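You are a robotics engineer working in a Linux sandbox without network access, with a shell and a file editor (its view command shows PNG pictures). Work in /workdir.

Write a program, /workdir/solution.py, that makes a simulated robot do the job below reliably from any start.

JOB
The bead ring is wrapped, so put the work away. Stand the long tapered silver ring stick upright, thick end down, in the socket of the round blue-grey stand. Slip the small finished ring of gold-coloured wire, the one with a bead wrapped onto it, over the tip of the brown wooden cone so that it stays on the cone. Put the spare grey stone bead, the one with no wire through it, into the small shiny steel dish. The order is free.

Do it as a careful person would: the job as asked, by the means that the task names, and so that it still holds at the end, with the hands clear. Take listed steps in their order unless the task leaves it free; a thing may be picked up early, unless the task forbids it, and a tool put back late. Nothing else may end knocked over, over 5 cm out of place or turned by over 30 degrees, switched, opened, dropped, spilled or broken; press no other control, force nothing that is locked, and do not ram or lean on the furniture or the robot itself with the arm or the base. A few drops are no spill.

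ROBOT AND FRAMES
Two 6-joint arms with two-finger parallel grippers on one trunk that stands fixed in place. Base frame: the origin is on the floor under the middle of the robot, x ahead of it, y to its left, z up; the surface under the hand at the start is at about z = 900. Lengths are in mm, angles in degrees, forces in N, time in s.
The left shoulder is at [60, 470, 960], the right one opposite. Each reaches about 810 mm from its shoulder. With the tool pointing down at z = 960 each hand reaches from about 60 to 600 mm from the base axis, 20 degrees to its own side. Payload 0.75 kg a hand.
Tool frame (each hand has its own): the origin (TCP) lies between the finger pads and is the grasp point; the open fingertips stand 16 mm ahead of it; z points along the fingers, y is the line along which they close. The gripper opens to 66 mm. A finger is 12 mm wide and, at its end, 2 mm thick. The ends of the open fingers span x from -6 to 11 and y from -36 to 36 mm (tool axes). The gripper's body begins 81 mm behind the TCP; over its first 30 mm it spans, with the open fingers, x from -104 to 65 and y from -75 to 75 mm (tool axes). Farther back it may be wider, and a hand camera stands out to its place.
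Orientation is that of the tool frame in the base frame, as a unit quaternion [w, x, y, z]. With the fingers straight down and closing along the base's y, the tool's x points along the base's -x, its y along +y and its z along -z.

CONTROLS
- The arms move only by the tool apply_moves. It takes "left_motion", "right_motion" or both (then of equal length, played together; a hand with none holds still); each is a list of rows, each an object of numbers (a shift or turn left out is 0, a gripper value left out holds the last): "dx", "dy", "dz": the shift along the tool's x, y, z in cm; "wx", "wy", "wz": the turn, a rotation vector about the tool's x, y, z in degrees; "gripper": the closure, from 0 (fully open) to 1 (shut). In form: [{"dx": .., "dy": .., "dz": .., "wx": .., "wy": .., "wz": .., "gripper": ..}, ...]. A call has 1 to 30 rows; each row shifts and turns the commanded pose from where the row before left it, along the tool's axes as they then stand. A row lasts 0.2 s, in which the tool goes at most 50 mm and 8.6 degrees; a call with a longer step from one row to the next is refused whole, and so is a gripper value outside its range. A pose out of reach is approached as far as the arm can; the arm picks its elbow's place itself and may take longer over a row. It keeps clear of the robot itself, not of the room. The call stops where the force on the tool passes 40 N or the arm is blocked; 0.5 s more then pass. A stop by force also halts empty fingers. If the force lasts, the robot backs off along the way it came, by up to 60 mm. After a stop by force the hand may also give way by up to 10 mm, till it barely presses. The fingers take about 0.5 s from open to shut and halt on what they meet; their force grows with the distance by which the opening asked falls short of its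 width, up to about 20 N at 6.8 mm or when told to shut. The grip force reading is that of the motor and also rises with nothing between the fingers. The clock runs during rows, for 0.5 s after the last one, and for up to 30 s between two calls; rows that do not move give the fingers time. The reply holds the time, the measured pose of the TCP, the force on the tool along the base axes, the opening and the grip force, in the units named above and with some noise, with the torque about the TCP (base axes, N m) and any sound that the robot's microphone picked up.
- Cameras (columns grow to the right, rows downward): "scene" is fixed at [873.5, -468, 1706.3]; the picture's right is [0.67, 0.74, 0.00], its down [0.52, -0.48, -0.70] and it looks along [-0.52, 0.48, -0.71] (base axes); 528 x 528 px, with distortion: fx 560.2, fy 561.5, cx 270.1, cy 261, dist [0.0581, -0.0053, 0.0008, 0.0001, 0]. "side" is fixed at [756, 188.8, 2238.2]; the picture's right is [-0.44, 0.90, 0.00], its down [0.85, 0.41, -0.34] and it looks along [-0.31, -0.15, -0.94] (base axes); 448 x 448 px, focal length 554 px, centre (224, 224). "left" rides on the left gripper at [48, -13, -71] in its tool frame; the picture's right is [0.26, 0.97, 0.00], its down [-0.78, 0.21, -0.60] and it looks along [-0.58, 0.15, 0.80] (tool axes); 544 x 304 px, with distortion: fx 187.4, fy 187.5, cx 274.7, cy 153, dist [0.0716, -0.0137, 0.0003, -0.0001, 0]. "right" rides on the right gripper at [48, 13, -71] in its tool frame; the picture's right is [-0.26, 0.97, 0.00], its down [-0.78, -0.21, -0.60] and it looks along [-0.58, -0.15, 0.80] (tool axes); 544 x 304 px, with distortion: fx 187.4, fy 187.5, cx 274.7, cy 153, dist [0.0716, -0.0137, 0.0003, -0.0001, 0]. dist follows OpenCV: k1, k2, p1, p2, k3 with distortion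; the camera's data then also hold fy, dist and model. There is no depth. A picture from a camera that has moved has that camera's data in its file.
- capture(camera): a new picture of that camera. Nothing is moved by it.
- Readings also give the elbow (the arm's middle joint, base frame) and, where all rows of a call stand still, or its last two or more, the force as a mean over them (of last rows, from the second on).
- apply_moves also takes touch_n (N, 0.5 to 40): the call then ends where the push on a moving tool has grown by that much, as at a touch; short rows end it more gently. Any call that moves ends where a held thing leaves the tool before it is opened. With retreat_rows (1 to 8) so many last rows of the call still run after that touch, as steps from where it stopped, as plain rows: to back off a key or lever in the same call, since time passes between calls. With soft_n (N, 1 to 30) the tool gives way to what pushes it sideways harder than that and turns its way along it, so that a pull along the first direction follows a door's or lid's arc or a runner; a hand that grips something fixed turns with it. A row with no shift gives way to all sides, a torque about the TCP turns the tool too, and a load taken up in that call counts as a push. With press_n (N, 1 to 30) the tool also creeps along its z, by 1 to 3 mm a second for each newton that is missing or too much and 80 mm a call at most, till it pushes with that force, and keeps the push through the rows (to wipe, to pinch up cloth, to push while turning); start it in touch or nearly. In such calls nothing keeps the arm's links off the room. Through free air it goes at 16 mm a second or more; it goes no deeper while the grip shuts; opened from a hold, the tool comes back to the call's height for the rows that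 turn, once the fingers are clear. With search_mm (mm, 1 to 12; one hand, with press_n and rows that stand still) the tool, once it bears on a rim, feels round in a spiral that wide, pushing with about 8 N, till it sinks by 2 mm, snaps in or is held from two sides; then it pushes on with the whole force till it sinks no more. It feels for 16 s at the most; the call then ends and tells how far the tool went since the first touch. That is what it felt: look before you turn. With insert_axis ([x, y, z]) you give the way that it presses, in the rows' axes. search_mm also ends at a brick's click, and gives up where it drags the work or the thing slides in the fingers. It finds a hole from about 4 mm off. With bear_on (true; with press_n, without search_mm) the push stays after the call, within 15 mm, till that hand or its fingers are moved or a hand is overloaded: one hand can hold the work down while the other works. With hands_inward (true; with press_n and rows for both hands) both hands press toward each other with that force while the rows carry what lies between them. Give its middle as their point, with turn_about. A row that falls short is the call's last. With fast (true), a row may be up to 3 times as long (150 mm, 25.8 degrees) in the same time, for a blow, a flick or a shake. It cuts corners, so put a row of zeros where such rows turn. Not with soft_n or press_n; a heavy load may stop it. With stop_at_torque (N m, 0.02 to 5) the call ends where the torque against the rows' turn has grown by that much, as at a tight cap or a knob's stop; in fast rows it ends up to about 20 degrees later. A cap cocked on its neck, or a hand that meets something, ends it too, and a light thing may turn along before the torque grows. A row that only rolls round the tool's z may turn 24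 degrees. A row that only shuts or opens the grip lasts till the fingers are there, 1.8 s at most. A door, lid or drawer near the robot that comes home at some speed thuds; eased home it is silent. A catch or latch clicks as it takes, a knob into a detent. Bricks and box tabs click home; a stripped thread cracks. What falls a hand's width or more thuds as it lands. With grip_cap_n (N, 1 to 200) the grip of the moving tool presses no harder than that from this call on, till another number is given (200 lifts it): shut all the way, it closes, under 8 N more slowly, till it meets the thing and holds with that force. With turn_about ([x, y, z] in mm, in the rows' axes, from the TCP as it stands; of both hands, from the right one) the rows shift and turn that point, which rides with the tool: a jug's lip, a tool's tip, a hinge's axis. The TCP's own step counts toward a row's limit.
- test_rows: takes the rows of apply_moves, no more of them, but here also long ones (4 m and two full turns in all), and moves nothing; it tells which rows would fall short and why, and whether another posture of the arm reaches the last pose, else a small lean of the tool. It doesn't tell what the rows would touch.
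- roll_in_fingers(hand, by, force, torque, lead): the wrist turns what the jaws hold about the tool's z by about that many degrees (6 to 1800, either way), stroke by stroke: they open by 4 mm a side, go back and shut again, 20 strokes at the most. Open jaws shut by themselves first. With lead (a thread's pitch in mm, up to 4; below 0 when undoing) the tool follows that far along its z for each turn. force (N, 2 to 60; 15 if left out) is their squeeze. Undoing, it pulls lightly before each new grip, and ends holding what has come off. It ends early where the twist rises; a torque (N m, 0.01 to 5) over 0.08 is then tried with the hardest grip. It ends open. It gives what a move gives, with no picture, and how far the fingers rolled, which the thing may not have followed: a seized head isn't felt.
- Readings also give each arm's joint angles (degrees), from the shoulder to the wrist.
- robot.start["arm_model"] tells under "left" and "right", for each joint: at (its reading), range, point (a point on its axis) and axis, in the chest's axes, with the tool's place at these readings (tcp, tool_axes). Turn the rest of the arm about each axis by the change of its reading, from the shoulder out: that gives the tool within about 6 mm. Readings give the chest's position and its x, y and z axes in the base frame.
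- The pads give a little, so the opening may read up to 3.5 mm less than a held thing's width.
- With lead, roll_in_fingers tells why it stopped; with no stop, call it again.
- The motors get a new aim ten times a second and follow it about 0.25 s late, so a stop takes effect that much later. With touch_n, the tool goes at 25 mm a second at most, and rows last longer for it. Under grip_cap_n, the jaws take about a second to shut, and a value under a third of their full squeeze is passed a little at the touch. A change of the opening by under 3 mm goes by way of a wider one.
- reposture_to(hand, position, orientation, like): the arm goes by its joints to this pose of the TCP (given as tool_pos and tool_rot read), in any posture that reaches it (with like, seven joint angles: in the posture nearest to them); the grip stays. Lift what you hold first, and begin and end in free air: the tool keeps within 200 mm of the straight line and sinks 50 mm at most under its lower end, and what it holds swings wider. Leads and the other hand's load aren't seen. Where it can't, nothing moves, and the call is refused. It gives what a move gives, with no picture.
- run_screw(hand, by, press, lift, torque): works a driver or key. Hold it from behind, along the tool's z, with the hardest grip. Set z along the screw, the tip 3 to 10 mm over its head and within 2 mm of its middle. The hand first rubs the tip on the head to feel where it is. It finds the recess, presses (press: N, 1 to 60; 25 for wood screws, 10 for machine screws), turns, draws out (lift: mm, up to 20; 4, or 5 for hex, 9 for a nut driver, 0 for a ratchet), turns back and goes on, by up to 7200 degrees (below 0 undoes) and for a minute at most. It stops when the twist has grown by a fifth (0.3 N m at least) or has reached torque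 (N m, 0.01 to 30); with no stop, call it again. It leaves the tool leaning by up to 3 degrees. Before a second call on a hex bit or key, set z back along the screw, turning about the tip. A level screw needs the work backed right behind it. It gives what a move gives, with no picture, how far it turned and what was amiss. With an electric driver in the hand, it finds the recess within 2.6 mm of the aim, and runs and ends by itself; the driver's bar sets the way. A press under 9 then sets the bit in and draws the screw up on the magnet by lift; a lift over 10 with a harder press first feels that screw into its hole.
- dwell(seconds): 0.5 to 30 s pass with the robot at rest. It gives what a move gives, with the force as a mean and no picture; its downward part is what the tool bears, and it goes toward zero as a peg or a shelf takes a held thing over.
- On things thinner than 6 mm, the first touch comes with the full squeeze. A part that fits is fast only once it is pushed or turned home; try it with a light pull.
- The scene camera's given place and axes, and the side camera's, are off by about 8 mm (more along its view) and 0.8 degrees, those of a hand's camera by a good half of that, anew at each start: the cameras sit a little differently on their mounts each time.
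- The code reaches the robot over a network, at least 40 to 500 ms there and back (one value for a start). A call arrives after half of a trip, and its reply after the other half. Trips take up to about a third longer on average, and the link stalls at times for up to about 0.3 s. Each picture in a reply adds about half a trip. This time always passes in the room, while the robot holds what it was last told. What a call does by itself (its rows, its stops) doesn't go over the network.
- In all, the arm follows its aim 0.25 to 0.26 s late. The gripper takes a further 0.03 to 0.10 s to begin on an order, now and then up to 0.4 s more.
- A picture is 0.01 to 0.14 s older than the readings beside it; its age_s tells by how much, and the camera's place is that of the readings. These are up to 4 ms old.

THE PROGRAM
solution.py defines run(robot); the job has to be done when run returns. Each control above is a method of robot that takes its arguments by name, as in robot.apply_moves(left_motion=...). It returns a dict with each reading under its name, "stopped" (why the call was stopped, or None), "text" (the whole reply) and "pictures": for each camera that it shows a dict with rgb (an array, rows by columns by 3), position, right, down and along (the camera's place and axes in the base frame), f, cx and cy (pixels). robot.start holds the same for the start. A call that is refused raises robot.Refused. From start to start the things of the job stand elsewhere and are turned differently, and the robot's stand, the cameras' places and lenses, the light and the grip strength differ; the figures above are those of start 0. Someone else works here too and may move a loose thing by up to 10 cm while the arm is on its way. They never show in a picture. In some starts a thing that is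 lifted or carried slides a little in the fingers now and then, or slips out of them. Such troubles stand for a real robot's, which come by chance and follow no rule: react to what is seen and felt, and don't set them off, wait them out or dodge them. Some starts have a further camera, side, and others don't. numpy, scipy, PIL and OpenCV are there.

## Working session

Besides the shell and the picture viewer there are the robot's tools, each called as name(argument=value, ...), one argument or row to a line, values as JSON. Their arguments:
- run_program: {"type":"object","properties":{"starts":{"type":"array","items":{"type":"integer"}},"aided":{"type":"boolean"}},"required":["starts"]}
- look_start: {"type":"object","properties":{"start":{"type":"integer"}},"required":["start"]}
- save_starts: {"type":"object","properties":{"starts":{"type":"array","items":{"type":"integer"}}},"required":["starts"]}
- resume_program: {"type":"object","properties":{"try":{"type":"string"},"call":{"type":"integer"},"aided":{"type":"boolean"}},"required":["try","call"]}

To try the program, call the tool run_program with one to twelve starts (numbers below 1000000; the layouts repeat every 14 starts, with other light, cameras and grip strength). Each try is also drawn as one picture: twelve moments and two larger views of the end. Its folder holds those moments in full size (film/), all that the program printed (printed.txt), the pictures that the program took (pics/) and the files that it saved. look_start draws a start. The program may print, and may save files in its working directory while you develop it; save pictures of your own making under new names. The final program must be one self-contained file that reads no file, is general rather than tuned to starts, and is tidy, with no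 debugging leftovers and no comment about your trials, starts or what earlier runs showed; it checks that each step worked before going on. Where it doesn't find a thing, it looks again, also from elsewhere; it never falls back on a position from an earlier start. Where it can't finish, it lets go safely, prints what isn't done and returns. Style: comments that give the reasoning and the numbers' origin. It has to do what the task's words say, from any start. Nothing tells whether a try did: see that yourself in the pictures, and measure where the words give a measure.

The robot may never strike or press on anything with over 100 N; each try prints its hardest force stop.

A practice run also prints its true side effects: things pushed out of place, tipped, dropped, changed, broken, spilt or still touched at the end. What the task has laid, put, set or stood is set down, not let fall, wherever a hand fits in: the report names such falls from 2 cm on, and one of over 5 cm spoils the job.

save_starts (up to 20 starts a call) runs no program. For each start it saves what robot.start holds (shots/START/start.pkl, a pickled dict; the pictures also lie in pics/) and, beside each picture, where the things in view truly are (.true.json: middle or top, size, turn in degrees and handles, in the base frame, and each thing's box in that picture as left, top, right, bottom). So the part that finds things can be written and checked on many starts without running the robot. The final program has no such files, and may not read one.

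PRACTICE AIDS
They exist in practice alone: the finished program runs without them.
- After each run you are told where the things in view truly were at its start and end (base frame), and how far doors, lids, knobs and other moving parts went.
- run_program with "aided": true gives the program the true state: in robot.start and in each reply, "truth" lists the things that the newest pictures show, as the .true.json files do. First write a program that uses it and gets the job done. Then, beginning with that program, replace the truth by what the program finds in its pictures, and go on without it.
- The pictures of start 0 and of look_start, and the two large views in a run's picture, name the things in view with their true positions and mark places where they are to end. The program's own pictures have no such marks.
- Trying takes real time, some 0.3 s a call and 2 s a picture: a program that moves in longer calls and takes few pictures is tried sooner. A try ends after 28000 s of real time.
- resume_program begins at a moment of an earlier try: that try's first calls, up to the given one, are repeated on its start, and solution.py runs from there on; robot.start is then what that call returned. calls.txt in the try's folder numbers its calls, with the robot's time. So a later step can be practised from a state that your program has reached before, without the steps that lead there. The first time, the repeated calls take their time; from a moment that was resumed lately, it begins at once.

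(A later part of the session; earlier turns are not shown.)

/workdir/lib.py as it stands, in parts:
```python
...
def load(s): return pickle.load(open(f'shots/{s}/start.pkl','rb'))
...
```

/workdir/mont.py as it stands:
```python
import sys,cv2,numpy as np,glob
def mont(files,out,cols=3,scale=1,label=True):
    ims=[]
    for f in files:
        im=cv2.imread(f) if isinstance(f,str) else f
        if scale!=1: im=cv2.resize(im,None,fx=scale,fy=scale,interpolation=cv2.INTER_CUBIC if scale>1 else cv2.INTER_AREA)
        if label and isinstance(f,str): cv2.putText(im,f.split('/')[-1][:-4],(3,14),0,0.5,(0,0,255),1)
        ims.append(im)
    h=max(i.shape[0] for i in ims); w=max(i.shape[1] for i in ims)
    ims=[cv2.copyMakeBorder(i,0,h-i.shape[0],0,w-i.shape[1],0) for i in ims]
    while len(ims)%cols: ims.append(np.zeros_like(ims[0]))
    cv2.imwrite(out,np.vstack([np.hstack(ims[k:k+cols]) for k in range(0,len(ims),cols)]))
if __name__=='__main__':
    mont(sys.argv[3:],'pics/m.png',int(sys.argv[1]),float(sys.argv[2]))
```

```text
dish [ 459.29 -335.46  899.91   -0.     -0.      0.  ] [1.85 1.41 0.29 0.   0.   0.  ]
bead [ 460.46 -336.19  914.45    0.38   -0.13   16.71] [0. 0. 0. 0. 0. 0.]
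ring [249.06 274.39 905.49   0.02 -10.16  84.34] [0. 0. 0. 0. 0. 0.]
CPU 54.310444729

start 11: the program ran to its end; ended at 1 s after 1 calls; force stops 0; side effects: none; picture: runs/011_start11/film.png
truly, at the start (base frame, mm): stone bead middle [374.0, -233.0, 903.0], turned -137.0 degrees; weighing dish middle [305.0, -228.0, 915.0], turned -8.0 degrees; wrapped bead ring middle [262.0, 201.0, 904.0], turned 58.0 degrees; ring cone middle [481.0, 54.0, 939.0], turned 80.0 degrees; ring stick middle [645.0, -111.0, 910.0], turned -90.0 degrees; ring stick stand socket top [360.0, 30.0, 912.0], turned -90.0 degrees; ring stick stand middle [360.0, 30.0, 930.0], turned -90.0 degrees
truly, at the end (base frame, mm): stone bead middle [374.0, -233.0, 903.0], turned -137.0 degrees; weighing dish middle [305.0, -228.0, 915.0], turned -8.0 degrees; wrapped bead ring middle [262.0, 201.0, 904.0], turned 58.0 degrees; ring cone middle [481.0, 54.0, 939.0], turned 80.0 degrees; ring stick middle [645.0, -111.0, 910.0], turned -90.0 degrees; ring stick stand socket top [360.0, 30.0, 912.0], turned -90.0 degrees; ring stick stand middle [360.0, 30.0, 930.0], turned -90.0 degrees
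  0 r t=0 travel<park            to=[ 300. -470. 1150.] err=[ -4.8 273.5 -33.8] res=[ 49.3  21.8 -15.9   0.   -5.3  49.2] sag=[0. 0. 0. 0. 0. 0.] f=[-1.  0. -1.] gap=66.1
Traceback (most recent call last):
  File "solution.py", line 1369, in run
    try: _run(Spy(robot))
         ~~~~^^^^^^^^^^^^
  File "solution.py", line 1263, in run
    attempt(bench, Bench.inspect, name, arm)
    ~~~~~~~^^^^^^^^^^^^^^^^^^^^^^^^^^^^^^^^^
  File "solution.py", line 1236, in attempt
    return step(bench, *arguments)
  File "solution.py", line 823, in inspect
    self.park(self.other(eyes))
    ~~~~~~~~~^^^^^^^^^^^^^^^^^^
  File "solution.py", line 870, in park
    arm.travel(pose(arm.shoulder + PARK) @ aim(0), speed=8)
    ~~~~~~~~~~^^^^^^^^^^^^^^^^^^^^^^^^^^^^^^^^^^^^^^^^^^^^^
  File "solution.py", line 641, in travel
    self.follow(path)
    ~~~~~~~~~~~^^^^^^
  File "solution.py", line 1335, in follow
    try: _follow(self, path, **kw)
         ~~~~~~~^^^^^^^^^^^^^^^^^^
  File "solution.py", line 601, in follow
    self.send(rows, **options)
    ~~~~~~~~~^^^^^^^^^^^^^^^^^
  File "solution.py", line 576, in send
    reply = self.bench.robot.apply_moves(**{self.side + '_motion': rows[i:i + 30]}, **options)
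  File "solution.py", line 1283, in f
    r = getattr(s._r, n)(**kw); LOG.append((n, kw, r)); s.t = r.get('time', s.t)
Refused: -0.0015151515151514694 is not a number from 0 to 1

left mount [0. 0. 0. 0. 0. 0.] [2.6 2.8 5.3 0.4 0.4 0.4]
left offsets [0. 0. 0. 0. 0. 0.] [0.6 0.6 0.6 2.5 2.  4.5]
left play [0. 0. 0. 0. 0. 0.] [0.12 0.2  0.2  0.35 0.35 0.45]
right mount [0. 0. 0. 0. 0. 0.] [2.6 2.8 5.3 0.4 0.4 0.4]
right offsets [0. 0. 0. 0. 0. 0.] [0.6 0.6 0.6 2.5 2.  4.5]
right play [0. 0. 0. 0. 0. 0.] [0.12 0.2  0.2  0.35 0.35 0.45]
CPU 2.01219576

start 12: the program ran to its end; ended at 1 s after 1 calls; force stops 0; side effects: none; picture: runs/011_start12/film.png
truly, at the start (base frame, mm): stone bead middle [372.0, -311.0, 903.0], turned 133.0 degrees; weighing dish middle [458.0, -371.0, 915.0], turned -45.0 degrees; wrapped bead ring middle [300.0, 126.0, 904.0], turned 132.0 degrees; ring cone middle [423.0, 220.0, 939.0], turned -25.0 degrees; ring stick middle [645.0, -161.0, 910.0], turned -90.0 degrees; ring stick stand socket top [360.0, -20.0, 912.0], turned -90.0 degrees; ring stick stand middle [360.0, -20.0, 930.0], turned -90.0 degrees
truly, at the end (base frame, mm): stone bead middle [372.0, -311.0, 903.0], turned 133.0 degrees; weighing dish middle [458.0, -371.0, 915.0], turned -45.0 degrees; wrapped bead ring middle [300.0, 126.0, 904.0], turned 132.0 degrees; ring cone middle [423.0, 220.0, 939.0], turned -25.0 degrees; ring stick middle [645.0, -161.0, 910.0], turned -90.0 degrees; ring stick stand socket top [360.0, -20.0, 912.0], turned -90.0 degrees; ring stick stand middle [360.0, -20.0, 930.0], turned -90.0 degrees
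  0 r t=0 travel<park            to=[ 300. -470. 1150.] err=[ 30.2 213.  -34. ] res=[ 38.3  18.4 -11.9   0.   -6.   38.1] sag=[0. 0. 0. 0. 0. 0.] f=[ 0. -1.  0.] gap=66.1
Traceback (most recent call last):
  File "solution.py", line 1369, in run
    try: _run(Spy(robot))
         ~~~~^^^^^^^^^^^^
  File "solution.py", line 1263, in run
    attempt(bench, Bench.inspect, name, arm)
    ~~~~~~~^^^^^^^^^^^^^^^^^^^^^^^^^^^^^^^^^
  File "solution.py", line 1236, in attempt
    return step(bench, *arguments)
  File "solution.py", line 823, in inspect
    self.park(self.other(eyes))
    ~~~~~~~~~^^^^^^^^^^^^^^^^^^
  File "solution.py", line 870, in park
    arm.travel(pose(arm.shoulder + PARK) @ aim(0), speed=8)
    ~~~~~~~~~~^^^^^^^^^^^^^^^^^^^^^^^^^^^^^^^^^^^^^^^^^^^^^
  File "solution.py", line 641, in travel
    self.follow(path)
    ~~~~~~~~~~~^^^^^^
  File "solution.py", line 1335, in follow
    try: _follow(self, path, **kw)
         ~~~~~~~^^^^^^^^^^^^^^^^^^
  File "solution.py", line 601, in follow
    self.send(rows, **options)
    ~~~~~~~~~^^^^^^^^^^^^^^^^^
  File "solution.py", line 576, in send
    reply = self.bench.robot.apply_moves(**{self.side + '_motion': rows[i:i + 30]}, **options)
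  File "solution.py", line 1283, in f
    r = getattr(s._r, n)(**kw); LOG.append((n, kw, r)); s.t = r.get('time', s.t)
Refused: -0.0015151515151514694 is not a number from 0 to 1

left mount [0. 0. 0. 0. 0. 0.] [2.6 2.8 5.3 0.4 0.4 0.4]
left offsets [0. 0. 0. 0. 0. 0.] [0.6 0.6 0.6 2.5 2.  4.5]
left play [0. 0. 0. 0. 0. 0.] [0.12 0.2  0.2  0.35 0.35 0.45]
right mount [0. 0. 0. 0. 0. 0.] [2.6 2.8 5.3 0.4 0.4 0.4]
right offsets [0. 0. 0. 0. 0. 0.] [0.6 0.6 0.6 2.5 2.  4.5]
right play [0. 0. 0. 0. 0. 0.] [0.12 0.2  0.2  0.35 0.35 0.45]
CPU 1.909869196

start 13: the program ran to its end; ended at 344 s after 137 calls; force stops 0; side effects: none; picture: runs/011_start13/film.png
truly, at the start (base frame, mm): stone bead middle [285.0, -99.0, 903.0], turned -45.0 degrees; weighing dish middle [329.0, -239.0, 915.0], turned 71.0 degrees; wrapped bead ring middle [282.0, 14.0, 904.0], turned -162.0 degrees; ring cone middle [416.0, 153.0, 939.0], turned -112.0 degrees; ring stick middle [645.0, -111.0, 910.0], turned -90.0 degrees; ring stick stand socket top [360.0, 30.0, 912.0], turned -90.0 degrees; ring stick stand middle [360.0, 30.0, 930.0], turned -90.0 degrees
truly, at the end (base frame, mm): stone bead middle [330.0, -238.0, 907.0], turned 41.0 degrees; weighing dish middle [329.0, -239.0, 915.0], turned 71.0 degrees; wrapped bead ring middle [412.0, 156.0, 942.0], turned 137.0 degrees; ring cone middle [414.0, 154.0, 939.0], turned -112.0 degrees; ring stick middle [360.0, 30.0, 1057.0], turned -38.0 degrees; ring stick stand socket top [360.0, 30.0, 912.0], turned -90.0 degrees; wire tail middle [388.0, 144.0, 937.0], turned 137.0 degrees; steel bench block middle [630.0, 450.0, 909.0], turned -82.0 degrees; rawhide mallet middle [563.0, 641.0,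 919.0], turned 86.0 degrees; measuring drawer middle [456.0, -645.0, 767.0], slid to 0.0 (shut 0.0, open 340.0)
truly, parts that move: measuring drawer slides from 0 (shut) to 340 (open) mm: 0 at the start, 0 to 0 on the way, 0 at the end; finishing drawer slides from 0 (shut) to 340 (open) mm: 0 at the start, 0 to 0 on the way, 0 at the end; chain-nose pliers handle turns from 34 (shut) to 0 (open) degrees: 34 at the start, 34 to 34 on the way, 34 at the end; wire nippers handle turns from 20 (shut) to 0 (open) degrees: 20 at the start, 20 to 20 on the way, 20 at the end
err=[ 1.6 -0.   2.3] res=[-0.1 -0.1 -0.3  0.2  0.3 -0.2] sag=[-0.1 -0.5 -0.2 -0.1 -0.3  0.2] f=[ 1. -3. -2.] gap=21.5
  LOOK 130 l ('stand', 'stick') ok 1.1s stand:0.78 [m0 d0.1 n96 r0.33] cone:0.76 [m0 d0.1 n77 r0.30] raised_stick:0.65 [m8 d3.3 n106 r0.44]
   OFFSET [ -1.01   1.22 -48.8 ] axis [-0.21 -0.39 57.3 ] held [   5.59    1.26    7.29  179.78   -7.44 -179.46] stand [358.76  29.5  900.09]
131 r t=326 put_stick<attempt      to=[ 355.   23. 1026.] err=[-0.5  0.1  0.3] res=[ 0.   0.   0.  -0.1  0.   0. ] sag=[-0.1 -0.5 -0.2 -0.1 -0.3  0.2] f=[-2. -3. -3.] gap=21.5
132 r GRIP (66,) gap=65.8 gf=0.0 tip=[ 362.9   37.2 1025.7]
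133 r t=330 line<put_stick         to=[ 320.  -37. 1017.] err=[0.3 1.3 2.1] res=[ 0.   0.1 -0.4  0.  -0.1  0. ] sag=[-0.1 -0.5 -0.  -0.1 -0.3  0.2] f=[ 3.  2. -1.] gap=65.8
134 r t=336 travel<park            to=[ 300. -470. 1150.] err=[-0.1  0.4 -0.7] res=[-0.6 -0.3  0.4  0.8 -0.5 -0. ] sag=[ 0.3 -0.3 -0.3 -0.6  0.   0.2] f=[ 2.  2. -1.] gap=65.8
135 l t=339 travel<watch           to=[ 300.  116. 1050.] err=[-0.8 -1.7  0.6] res=[ 0.4  0.   0.  -0.4 -0.4  0.4] sag=[-0.2  0.1 -0.5  0.3  0.4 -0.4] f=[ 6. -8.  3.] gap=66.2
  LOOK 136 l ('stand',) ok 0.6s stand:0.81 [m0 d0.3 n96 r0.29] cone:0.75 [m0 d0.6 n66 r0.26]
   FINDS [-3.11 -2.22 -2.09  0.    0.32 -1.18] 0.75
   STANDS [-3.11 -2.22 -2.09  0.    0.32 -1.18] 0.7514714820363285
137 l t=344 travel<park            to=[ 300.  470. 1150.] err=[-2.1  3.   0.2] res=[-2.  -0.2  0.2  1.6  0.3 -2. ] sag=[ 0.4  0.2 -0.6 -0.3  0.1  0.2] f=[6. 0. 6.] gap=66.2
left mount [-1.59 -4.2  -4.4  -0.1   0.07 -0.42] [0.38 0.3  0.46 0.14 0.2  0.13]
left offsets [-1.45 -0.28  0.35  3.58  0.79 -0.96] [0.15 0.2  0.27 0.2  0.23 0.3 ]
left play [ 0.  0.  0. -0. -0. -0.] [0.12 0.2  0.2  0.35 0.35 0.45]
right mount [-3.06 -2.56  8.57  0.08  0.33 -0.27] [0.35 0.31 0.37 0.18 0.2  0.1 ]
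right offsets [ 0.24 -0.4   0.32 -0.76 -0.09 -2.31] [0.13 0.22 0.31 0.19 0.22 0.29]
right play [ 0.  0.  0. -0. -0.  0.] [0.12 0.2  0.2  0.35 0.35 0.45]
dish [ 328.45 -240.43  900.11    0.      0.      0.  ] [1.51 1.12 0.27 0.   0.   0.  ]
stand [358.81  29.46 900.09   0.    -0.     0.  ] [1.23 1.1  0.22 0.   0.   0.  ]
cone [413.34 153.57 899.88   0.     0.     0.  ] [1.08 1.11 0.23 0.   0.   0.  ]
stick [ 357.31   30.15 1021.4  -164.31  -89.61 -136.72] [0. 0. 0. 0. 0. 0.]
bead [ 328.61 -239.27  914.77    0.22   -0.53   40.06] [0. 0. 0. 0. 0. 0.]
ring [404.97 161.85 952.26  -2.6   -8.62 137.45] [0. 0. 0. 0. 0. 0.]
CPU 67.135972153
```

```bash
cd /workdir; for s in 3 4 6 7 8 9 10 13; do echo "== $s"; grep -E "Trouble|FINDS|MISS|NO |!!|~~" runs/011_start$s/printed.txt | cut -c1-200; done; grep -n -B12 -A3 Trouble runs/011_start7/printed.txt | cut -c1-200 | head -50;  grep -n -B22 -A3 Trouble runs/011_start10/printed.txt | cut -c1-200 | head -50
```

```text
== 3
   FINDS [-1.54 -0.75  0.    0.    0.   39.14] 0.95
  LOOK 33 l ('ring',) MISS 0.3s ring*:0.52
  LOOK 36 r ('ring',) MISS 1.5s stand:0.31 dish:0.69 [m0 d1.6 n57 r0.52] ring*:0.47
  LOOK 41 l ('ring',) MISS 0.6s cone:0.67 [m1 d2.2 n63 r0.24]
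  LOOK 43 l ('ring',) MISS 1.9s stand:0.31 cone:0.73 [m2 d2.6 n67 r0.37] ring*:0.46
  LOOK 45 l ('ring',) MISS 0.4s
  LOOK 47 l ('ring',) MISS 0.1s
  LOOK 49 l ('ring',) MISS 1.1s stand:0.42 cone:0.82 [m0 d1.8 n84 r0.19]
  LOOK 51 l ('ring',) MISS 0.8s stand:0.90 [m0 d1.5 n110 r0.19] cone:0.83 [m2 d2.4 n81 r0.22]
  LOOK 53 l ('ring',) MISS 0.6s cone:0.39 cone*:0.42
  LOOK 55 l ('ring',) MISS 0.1s
  LOOK 58 r ('ring',) MISS 0.8s stand:0.85 [m2 d3.0 n51 r0.71] cone:0.15
   FINDS [ -0.74   0.24  -2.94   0.     0.   133.86] 0.57
   FINDS [-4.36 -3.4  -2.82  0.   -0.02 -0.45] 0.75
== 4
   FINDS [-0.13  0.89  0.    0.    0.   74.37] 0.97
   FINDS [ -0.03  -0.68  -6.45   0.     0.   148.51] 0.6
   FINDS [-2.41 -1.16 -0.62  0.   -0.28  0.16] 0.77
== 6
  LOOK 3 r ('cone',) MISS 1.0s fing:0.99 [m4 d5.8 n60 r0.27] cone*:0.49
  LOOK 8 r ('cone',) MISS 1.2s
  LOOK 10 r ('cone',) MISS 1.2s
  LOOK 12 r ('cone',) MISS 0.8s
  LOOK 14 r ('cone',) MISS 1.9s dish*:0.88 [m3 d7.5 n72 r0.24]
  LOOK 16 r ('cone',) MISS 1.2s dish:0.85 [m2 d9.6 n72 r0.21]
  LOOK 18 r ('cone',) MISS 0.8s stand*:0.55 [m0 d0.5 n32 r0.32]
   FINDS [-1.06 -0.99  0.    0.    0.   94.34] 0.94
   FINDS [ -0.59   1.92  -2.03   0.     0.   129.73] 0.56
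   FINDS [-2.9  -1.66 -2.06  0.   -1.5   1.37] 0.71
== 7
   FINDS [-0.77  1.48  0.    0.    0.   66.22] 0.94
  LOOK 39 l ('ring',) MISS 1.1s cone:0.28 ring:0.26
Trouble: the ring has moved
   FINDS [ 0.11 -0.59 -4.31  0.    0.   44.55] 0.05
   FINDS [-2.05 -0.08  0.05  0.   -1.25  1.62] 0.74
== 8
   FINDS [ 0.59 -0.47  0.    0.    0.   80.85] 0.96
  LOOK 43 l ('ring',) MISS 1.0s cone:0.53 [m0 d1.2 n22 r0.38] ring:0.69 [NO d0.0 n44 r0.75] [NO d0.0 n44 r0.75]
   FINDS [ -0.41  -0.78  -2.86   0.     0.   133.5 ] 0.54
   FINDS [-1.78 -0.93 -0.58  0.   -0.98  0.95] 0.74
== 9
  LOOK 13 l ('dish',) MISS 0.2s
   FINDS [-1.63  1.09  0.    0.    0.   14.65] 0.98
   FINDS [  0.76  -0.01  -5.21   0.     0.   140.89] 0.6
  LOOK 88 l ('stand', 'stick') ok 1.1s stand:0.91 [m0 d2.3 n107 r0.20] raised_stick:0.85 [NO d0.0 n45 r0.87] [m12 d6.6 n94 r0.50]
   FINDS [ 1.06  3.03  2.88  0.    1.43 -2.26] 0.79
== 10
   FINDS [-1.29 -0.2   0.    0.    0.   71.32] 0.9
  LOOK 32 r ('ring',) MISS 1.0s stand:0.58 [m1 d2.7 n60 r0.19] cone:0.91 [m0 d0.4 n87 r0.22]
Trouble: the ring is not in the fingers
   FINDS [  -0.75   -0.31   -6.34    0.      0.   -128.7 ] 0.12
   FINDS [ 1.48  3.69  2.99  0.    1.76 -2.19] 0.78
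== 13
  LOOK 3 l ('cone',) MISS 1.9s fing:0.93 [m4 d6.0 n58 r0.27] cone*:0.49 dish*:0.43
  LOOK 8 r ('cone',) MISS 1.9s fing:0.96 [m5 d9.5 n60 r0.38]
  LOOK 10 r ('cone',) MISS 0.8s
  LOOK 12 r ('cone',) MISS 0.9s
  LOOK 14 r ('cone',) MISS 1.3s
  LOOK 16 r ('cone',) MISS 1.5s
  LOOK 18 r ('cone',) MISS 1.0s
  LOOK 20 r ('cone',) MISS 1.0s stand*:0.49 dish*:0.89 dish*:0.41 [m0 d2.0 n72 r0.26]
  LOOK 22 r ('cone',) MISS 0.7s
  LOOK 24 r ('cone',) MISS 0.5s
   FINDS [ 1.63  0.97  0.    0.    0.   57.5 ] 0.98
   FINDS [  0.63  -0.57  -6.27   0.     0.   136.83] 0.64
  LOOK 113 l ('stand', 'stick') ok 1.7s stand:0.88 [m0 d0.5 n109 r0.26] cone:0.76 [m2 d1.3 n81 r0.26] raised_stick:0.83 [NO d0.0 n91 r0.73] [m3 d3.0 n114 r0.50]
  LOOK 128 l ('stand', 'stick') ok 1.1s stand:0.77 [m0 d0.4 n96 r0.31] cone:0.76 [m0 d0.3 n76 r0.28] raised_stick:0.72 [NO d0.0 n81 r0.78] [m2 d1.7 n97 r0.75]
   FINDS [-3.11 -2.22 -2.09  0.    0.32 -1.18] 0.75
29- 29 r t=91 travel<inspect         to=[ 306. -347. 1030.] err=[ 0.4 -0.1  1.4] res=[-0.  -0.2 -0.1  0.  -0.1 -0.1] sag=[ 0.2  0.  -0.1 -0.5 -0.2  0.2] f=[-2. -1. -2.] gap=66.1
30-  LOOK 30 r ('dish',) ok 1.0s stand:0.23 dish:0.90 [m0 d0.8 n72 r0.22]
31-   FINDS [-0.77  1.48  0.    0.    0.   66.22] 0.94
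32- 31 r t=96 travel<park            to=[ 300. -470. 1150.] err=[ 0.  -2.7 -0.6] res=[-1.   0.1  0.1  0.3  0.  -0.6] sag=[ 0.7 -0.  -0.1 -0.7 -0.2  0.6] f=[-1.  1. -2.] gap=66.1
33- 32 l t=101 travel<inspect         to=[ 300.  109. 1030.] err=[ 0.1 -1.6  0.9] res=[ 0.4  0.1 -0.3 -0.6 -0.   0.7] sag=[ 0.5  0.1 -0.3 -0.2  0.2  0. ] f=[-4. 10. -6.] gap=65.9
34-  LOOK 33 l ('ring',) ok 0.9s stand:0.93 [m0 d1.3 n103 r0.25] cone:0.62 [m0 d0.7 n52 r0.19] ring*:0.81 [m0 d0.3 n52 r0.52]
35- 34 l t=108 travel<approach        to=[319. 109. 951.] err=[-2.2 -2.5 -0.8] res=[ 0.4  0.2 -0.2 -0.   0.1 -0.1] sag=[ 0.2 -0.1 -0.1 -0.2  0.2  0.1] f=[-2.  2. -2.] gap=37.9
36-  LOOK 35 l ('ring',) ok 0.4s cone:0.21 ring:0.76 [m0 d0.9 n51 r0.66]
37- 36 l t=112 line<grasp             to=[319. 109. 930.] err=[-0.8 -0.8  1.3] res=[ 0.2 -0.2  0.  -0.1 -0.2  0.1] sag=[ 0.1  0.  -0.2 -0.2  0.3  0. ] f=[ 1. -2.  0.] gap=37.9
38- 37 l t=114 line<grasp             to=[319. 109. 912.] err=[ 0.8 -1.5  2.5] res=[ 0.1 -0.  -0.4 -0.1  0.2  0.1] sag=[ 0.1  0.  -0.2 -0.2  0.3  0. ] f=[ 4. -8.  6.] gap=37.7
39- 38 l t=116 grasp<take_ring        to=[320. 108. 915.] err=[0.1 0.2 0.7] res=[ 0.  -0.1 -0.1  0.   0.1 -0.1] sag=[ 0.1  0.  -0.2 -0.2  0.3  0. ] f=[-4.  4. -2.] gap=37.8
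40-  LOOK 39 l ('ring',) MISS 1.1s cone:0.28 ring:0.26
41:Trouble: the ring has moved
42- 40 l t=120 line<recover           to=[320. 108. 965.] err=[-0.3  0.3 -5.3] res=[ 0.1  0.9 -0.2 -0.1  0.5 -0. ] sag=[ 0.  -0.5 -0.  -0.1  0.   0. ] f=[ 4. -7. -0.] gap=37.8
43- 41 l t=126 travel<inspect         to=[ 382.  157. 1030.] err=[-0.7  1.5 -0.9] res=[-0.2 -0.2  0.4  0.2  0.1 -0.3] sag=[ 0.1 -0.4 -0.2 -0.2 -0.   0.2] f=[ 2. -2. -1.] gap=66.2
44-  LOOK 42 l ('cone',) ok 0.9s stand:0.14 cone:0.79 [m0 d0.3 n62 r0.22]
22- 22 r t=73 line<lift              to=[369. -74. 943.] err=[ 0.5 -0.8 -7.7] res=[ 0.   0.6  0.3 -0.2 -0.3  0. ] sag=[ 0.  -0.5 -0.1 -0.1 -0.3 -0. ] f=[-2. -3. -5.] gap=11.0
23- 23 r t=77 travel<approach        to=[ 463. -335.  970.] err=[ 0.1  2.1 -1.9] res=[-0.1  0.2 -0.   0.7 -0.2 -0.5] sag=[ 0.1 -0.7 -0.1 -0.5 -0.2  0.3] f=[ 1.  1. -4.] gap=11.0
24-  LOOK 24 r ('dish',) ok 0.4s dish:0.70 [m1 d1.9 n55 r0.30] bead:0.34
25- 25 r t=80 line<put_bead          to=[ 463. -336.  924.] err=[1.6 0.8 5.1] res=[-0.  -0.4 -0.3  0.2  0.1 -0.2] sag=[ 0.1 -0.7 -0.1 -0.5 -0.2  0.3] f=[4. 2. 1.] gap=11.0
26-  LOOK 26 r ('dish',) ok 0.5s dish:0.61 [m1 d0.7 n48 r0.31] bead:0.27
27- 27 r GRIP (25.0,) gap=25.1 gf=0.1 tip=[ 462.5 -335.9  913. ]
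28- 28 r t=85 line<let_go            to=[ 465. -335.  974.] err=[ 0.2 -0.3 -2.2] res=[-0.2  0.3  0.1  0.2 -0.1 -0.3] sag=[ 0.2 -0.9 -0.1 -0.6 -0.1  0.4] f=[ 3.  3. -2.] gap=25.1
29- 29 r t=88 travel<inspect         to=[ 447. -341. 1030.] err=[ 1.1 -1.5  1.2] res=[-0.2 -0.2 -0.1  0.  -0.2  0.1] sag=[ 0.3 -0.8 -0.1 -0.6 -0.   0.4] f=[11.  4.  6.] gap=66.0
30-  LOOK 30 r ('dish',) ok 0.2s dish:0.90 [m0 d1.3 n72 r0.22]
31-   FINDS [-1.29 -0.2   0.    0.    0.   71.32] 0.9
32- 31 r t=93 travel<inspect         to=[ 342.  -78. 1029.] err=[-1.  -0.8  5.3] res=[ 0.2 -0.6 -0.  -0.4  0.2  0. ] sag=[ 0.2 -0.4 -0.1 -0.4 -0.1  0.4] f=[-2. -5. -2.] gap=66.0
33-  LOOK 32 r ('ring',) MISS 1.0s stand:0.58 [m1 d2.7 n60 r0.19] cone:0.91 [m0 d0.4 n87 r0.22]
34- 33 r t=99 travel<park            to=[ 300. -469. 1150.] err=[-1.9 -2.5  0.8] res=[-1.2 -0.6  0.3  0.8 -0.2 -0.8] sag=[ 0.8 -0.  -0.2 -0.8 -0.   0.9] f=[-2.  1. -5.] gap=66.0
35- 34 l t=103 travel<inspect         to=[ 231.  286. 1030.] err=[-0.5 -0.9  0.5] res=[ 0.5  0.  -0.  -0.3  0.   0.7] sag=[ 0.3 -0.1 -0.2 -0.4  0.1  0.2] f=[ 2. -1. -4.] gap=66.2
36-  LOOK 35 l ('ring',) ok 1.5s stand:0.95 [m0 d1.9 n111 r0.20] cone:0.92 [m0 d0.2 n87 r0.20] ring*:0.86 [m0 d0.4 n51 r0.39]
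37- 36 l t=108 travel<approach        to=[249. 258. 952.] err=[-0.8 -1.7  1.5] res=[ 0.5 -0.2 -0.1 -0.2  0.1  0.3] sag=[ 0.   0.  -0.2 -0.3  0.   0. ] f=[ 0. -2. -1.] gap=38.1
38-  LOOK 37 l ('ring',) ok 0.6s stand:0.49 [m0 d1.1 n52 r0.30] cone:0.15 ring:0.88 [m0 d0.5 n51 r0.55]
39- 38 l t=111 line<grasp             to=[249. 258. 931.] err=[ 0.3 -0.1  0.9] res=[-0.  -0.2 -0.  -0.   0.  -0.1] sag=[ 0.   0.2 -0.2 -0.3  0.   0.1] f=[-2.  1. -2.] gap=38.1
40- 39 l t=114 line<grasp             to=[249. 258. 913.] err=[ 0.8 -0.1  3.5] res=[-0.2 -0.6 -0.1  0.1  0.3  0.1] sag=[ 0.   0.2 -0.2 -0.3  0.   0.1] f=[-3.  1.  6.] gap=37.0
41- 40 l t=115 grasp<take_ring        to=[250. 258. 916.] err=[ 0.1 -0.2  0.2] res=[ 0.   0.   0.  -0.1  0.   0.1] sag=[ 0.   0.2 -0.2 -0.3  0.   0.1] f=[ 1. -3.  0.] gap=38.1
42-  LOOK 41 l ('ring',) ok 0.7s stand:0.50 [m0 d0.4 n38 r0.26] cone:0.00 ring:0.81 [m1 d0.7 n53 r0.47]
43- 42 l GRIP (0, 10) gap=29.1 gf=8.5 tip=[248.4 261.8 900.1]
44:Trouble: the ring is not in the fingers
45- 43 l t=124 recover<attempt        to=[248. 259. 917.] err=[-0.5 -0.  -0.2] res=[0.1 0.  0.  0.  0.  0.1] sag=[ 0.   0.2 -0.2 -0.3  0.   0.1] f=[ 0. -1. -1.] gap=28.2
46- 44 l t=127 line<recover           to=[248. 259. 966.] err=[0.2 1.7 0.9] res=[-0.2 -0.4  0.2 -0.1  0.1  0.1] sag=[ 0.1  0.4 -0.3 -0.2 -0.   0. ] f=[-1.  2.  2.] gap=0.0
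47- 45 l t=131 travel<inspect         to=[ 451.  134. 1030.] err=[-0.1 -0.3 -4.6] res=[-0.1  0.4  0.2  0.3 -0.   0.1] sag=[ 0.2  0.1 -0.4 -0.4 -0.  -0. ] f=[-10.   8.  -6.] gap=65.6
```

```bash
cd /workdir; python3 mont.py 2 0.8 runs/011_start7/o033.jpg runs/011_start7/o035.jpg runs/011_start7/o039.jpg runs/011_start10/o041.jpg runs/011_start6/o003.jpg runs/011_start13/o003.jpg; python3 - <<'E'
import pickle
log=pickle.load(open('/workdir/runs/011_start7/log.pkl','rb'))
last=None
for i,(n,kw,r) in enumerate(log):
    t=r.get('truth'); 
    if t:
        t=t['things'] if isinstance(t,dict) else t
        for x in t:
            if x['name']=='ring cone' and x['centre']!=last: print(i,n,r.get('time'),x['centre']); last=x['centre']
E
```

```text
0 start 0.0 [437.0, 197.0, 939.0]
2 apply_moves 8.7 [389.0, 148.0, 939.0]
```

View /workdir/pics/m.png

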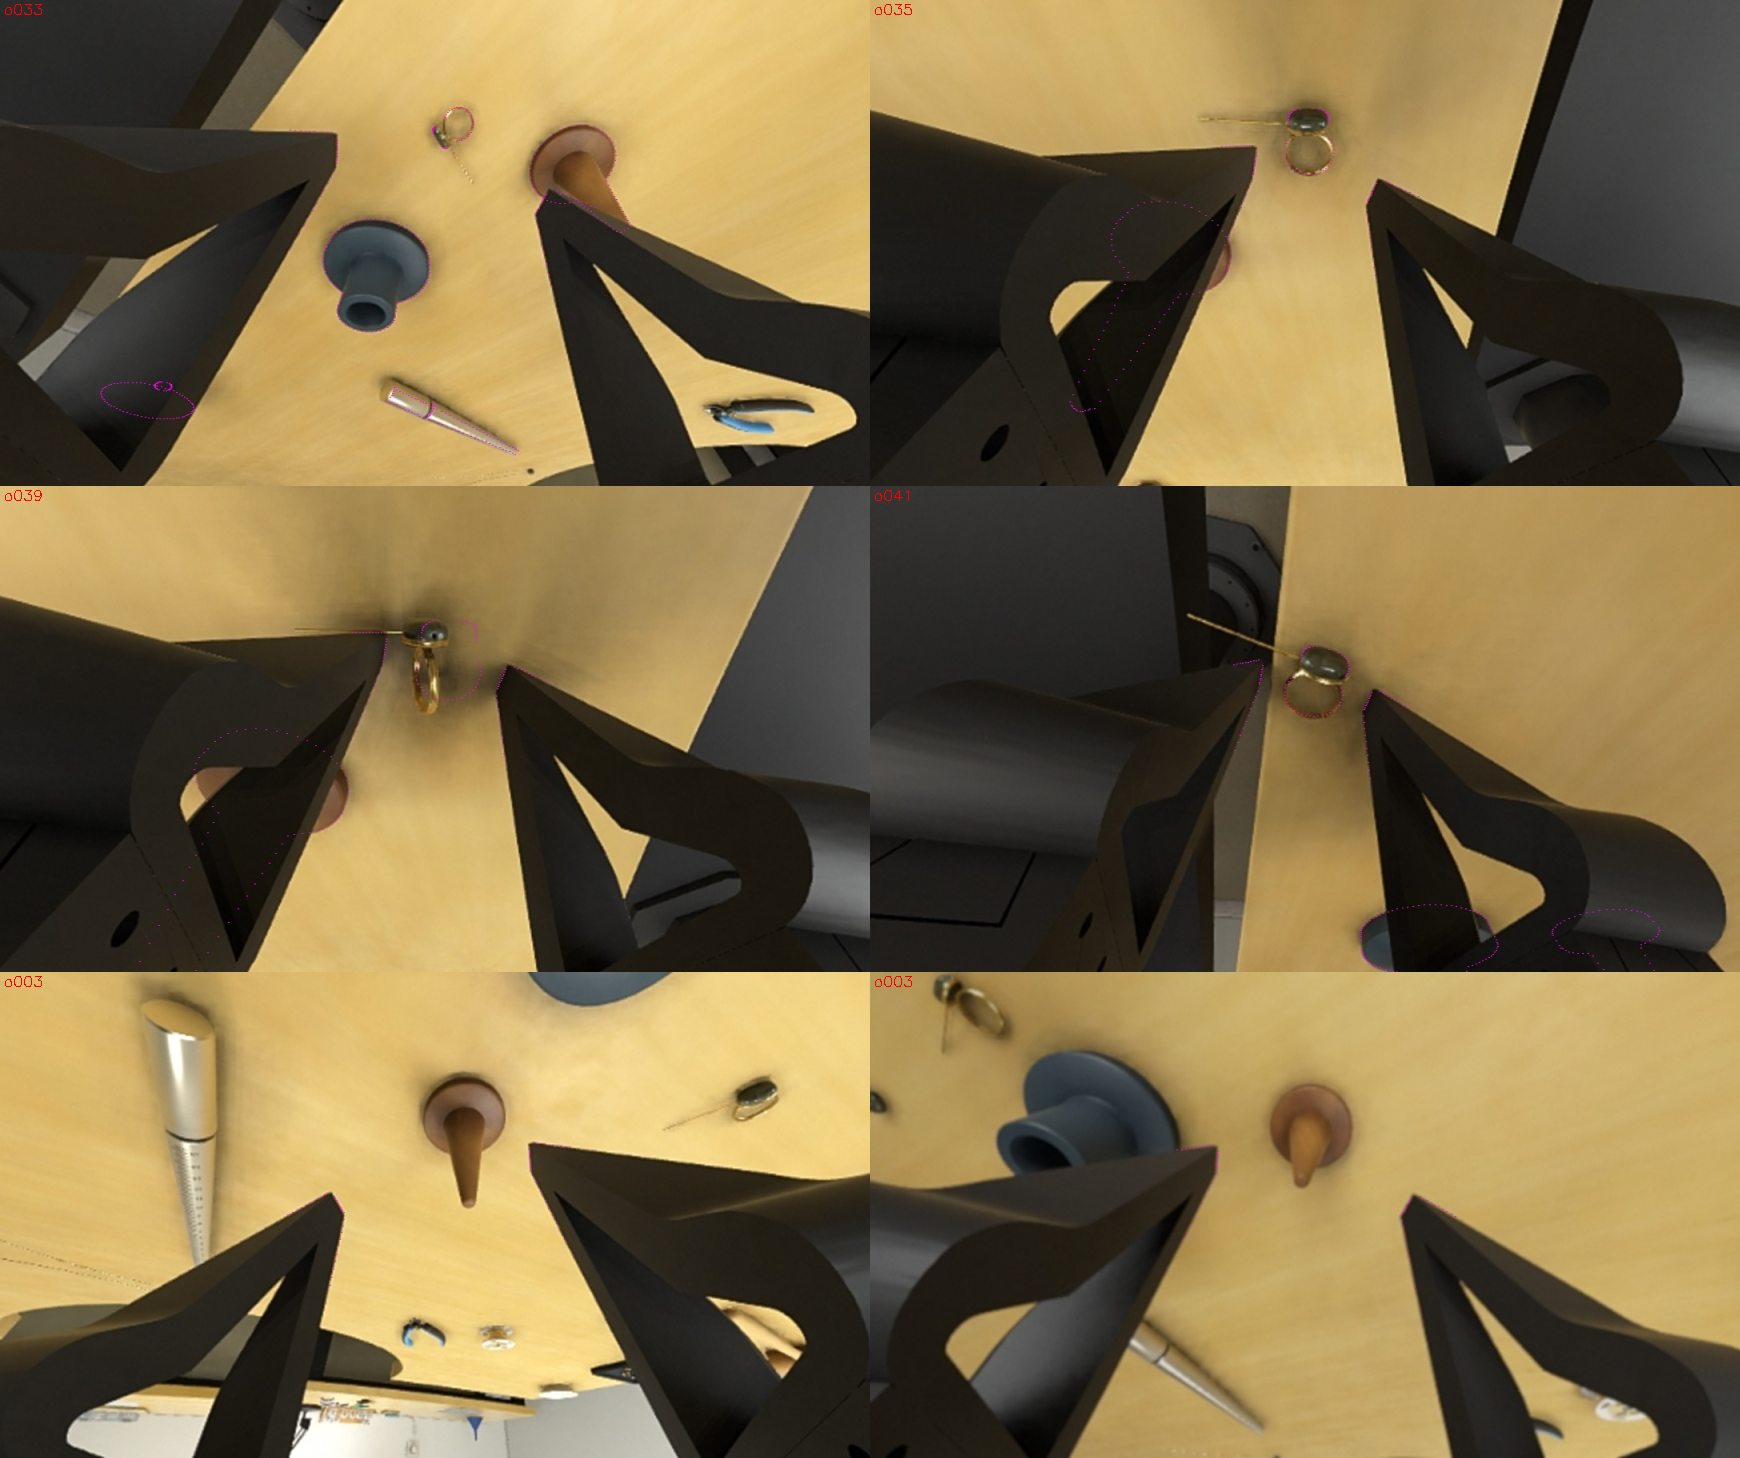

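```bash
cd /workdir; python3 - <<'E'
import cv2
from mont import mont
ims=[cv2.imread(f'runs/010_start1/o{n:03d}.jpg')[:,250:850] for n in (88,92,94,102,106,110)]
mont(ims,'pics/m.png',3)
E
```

```text
(no output)
```

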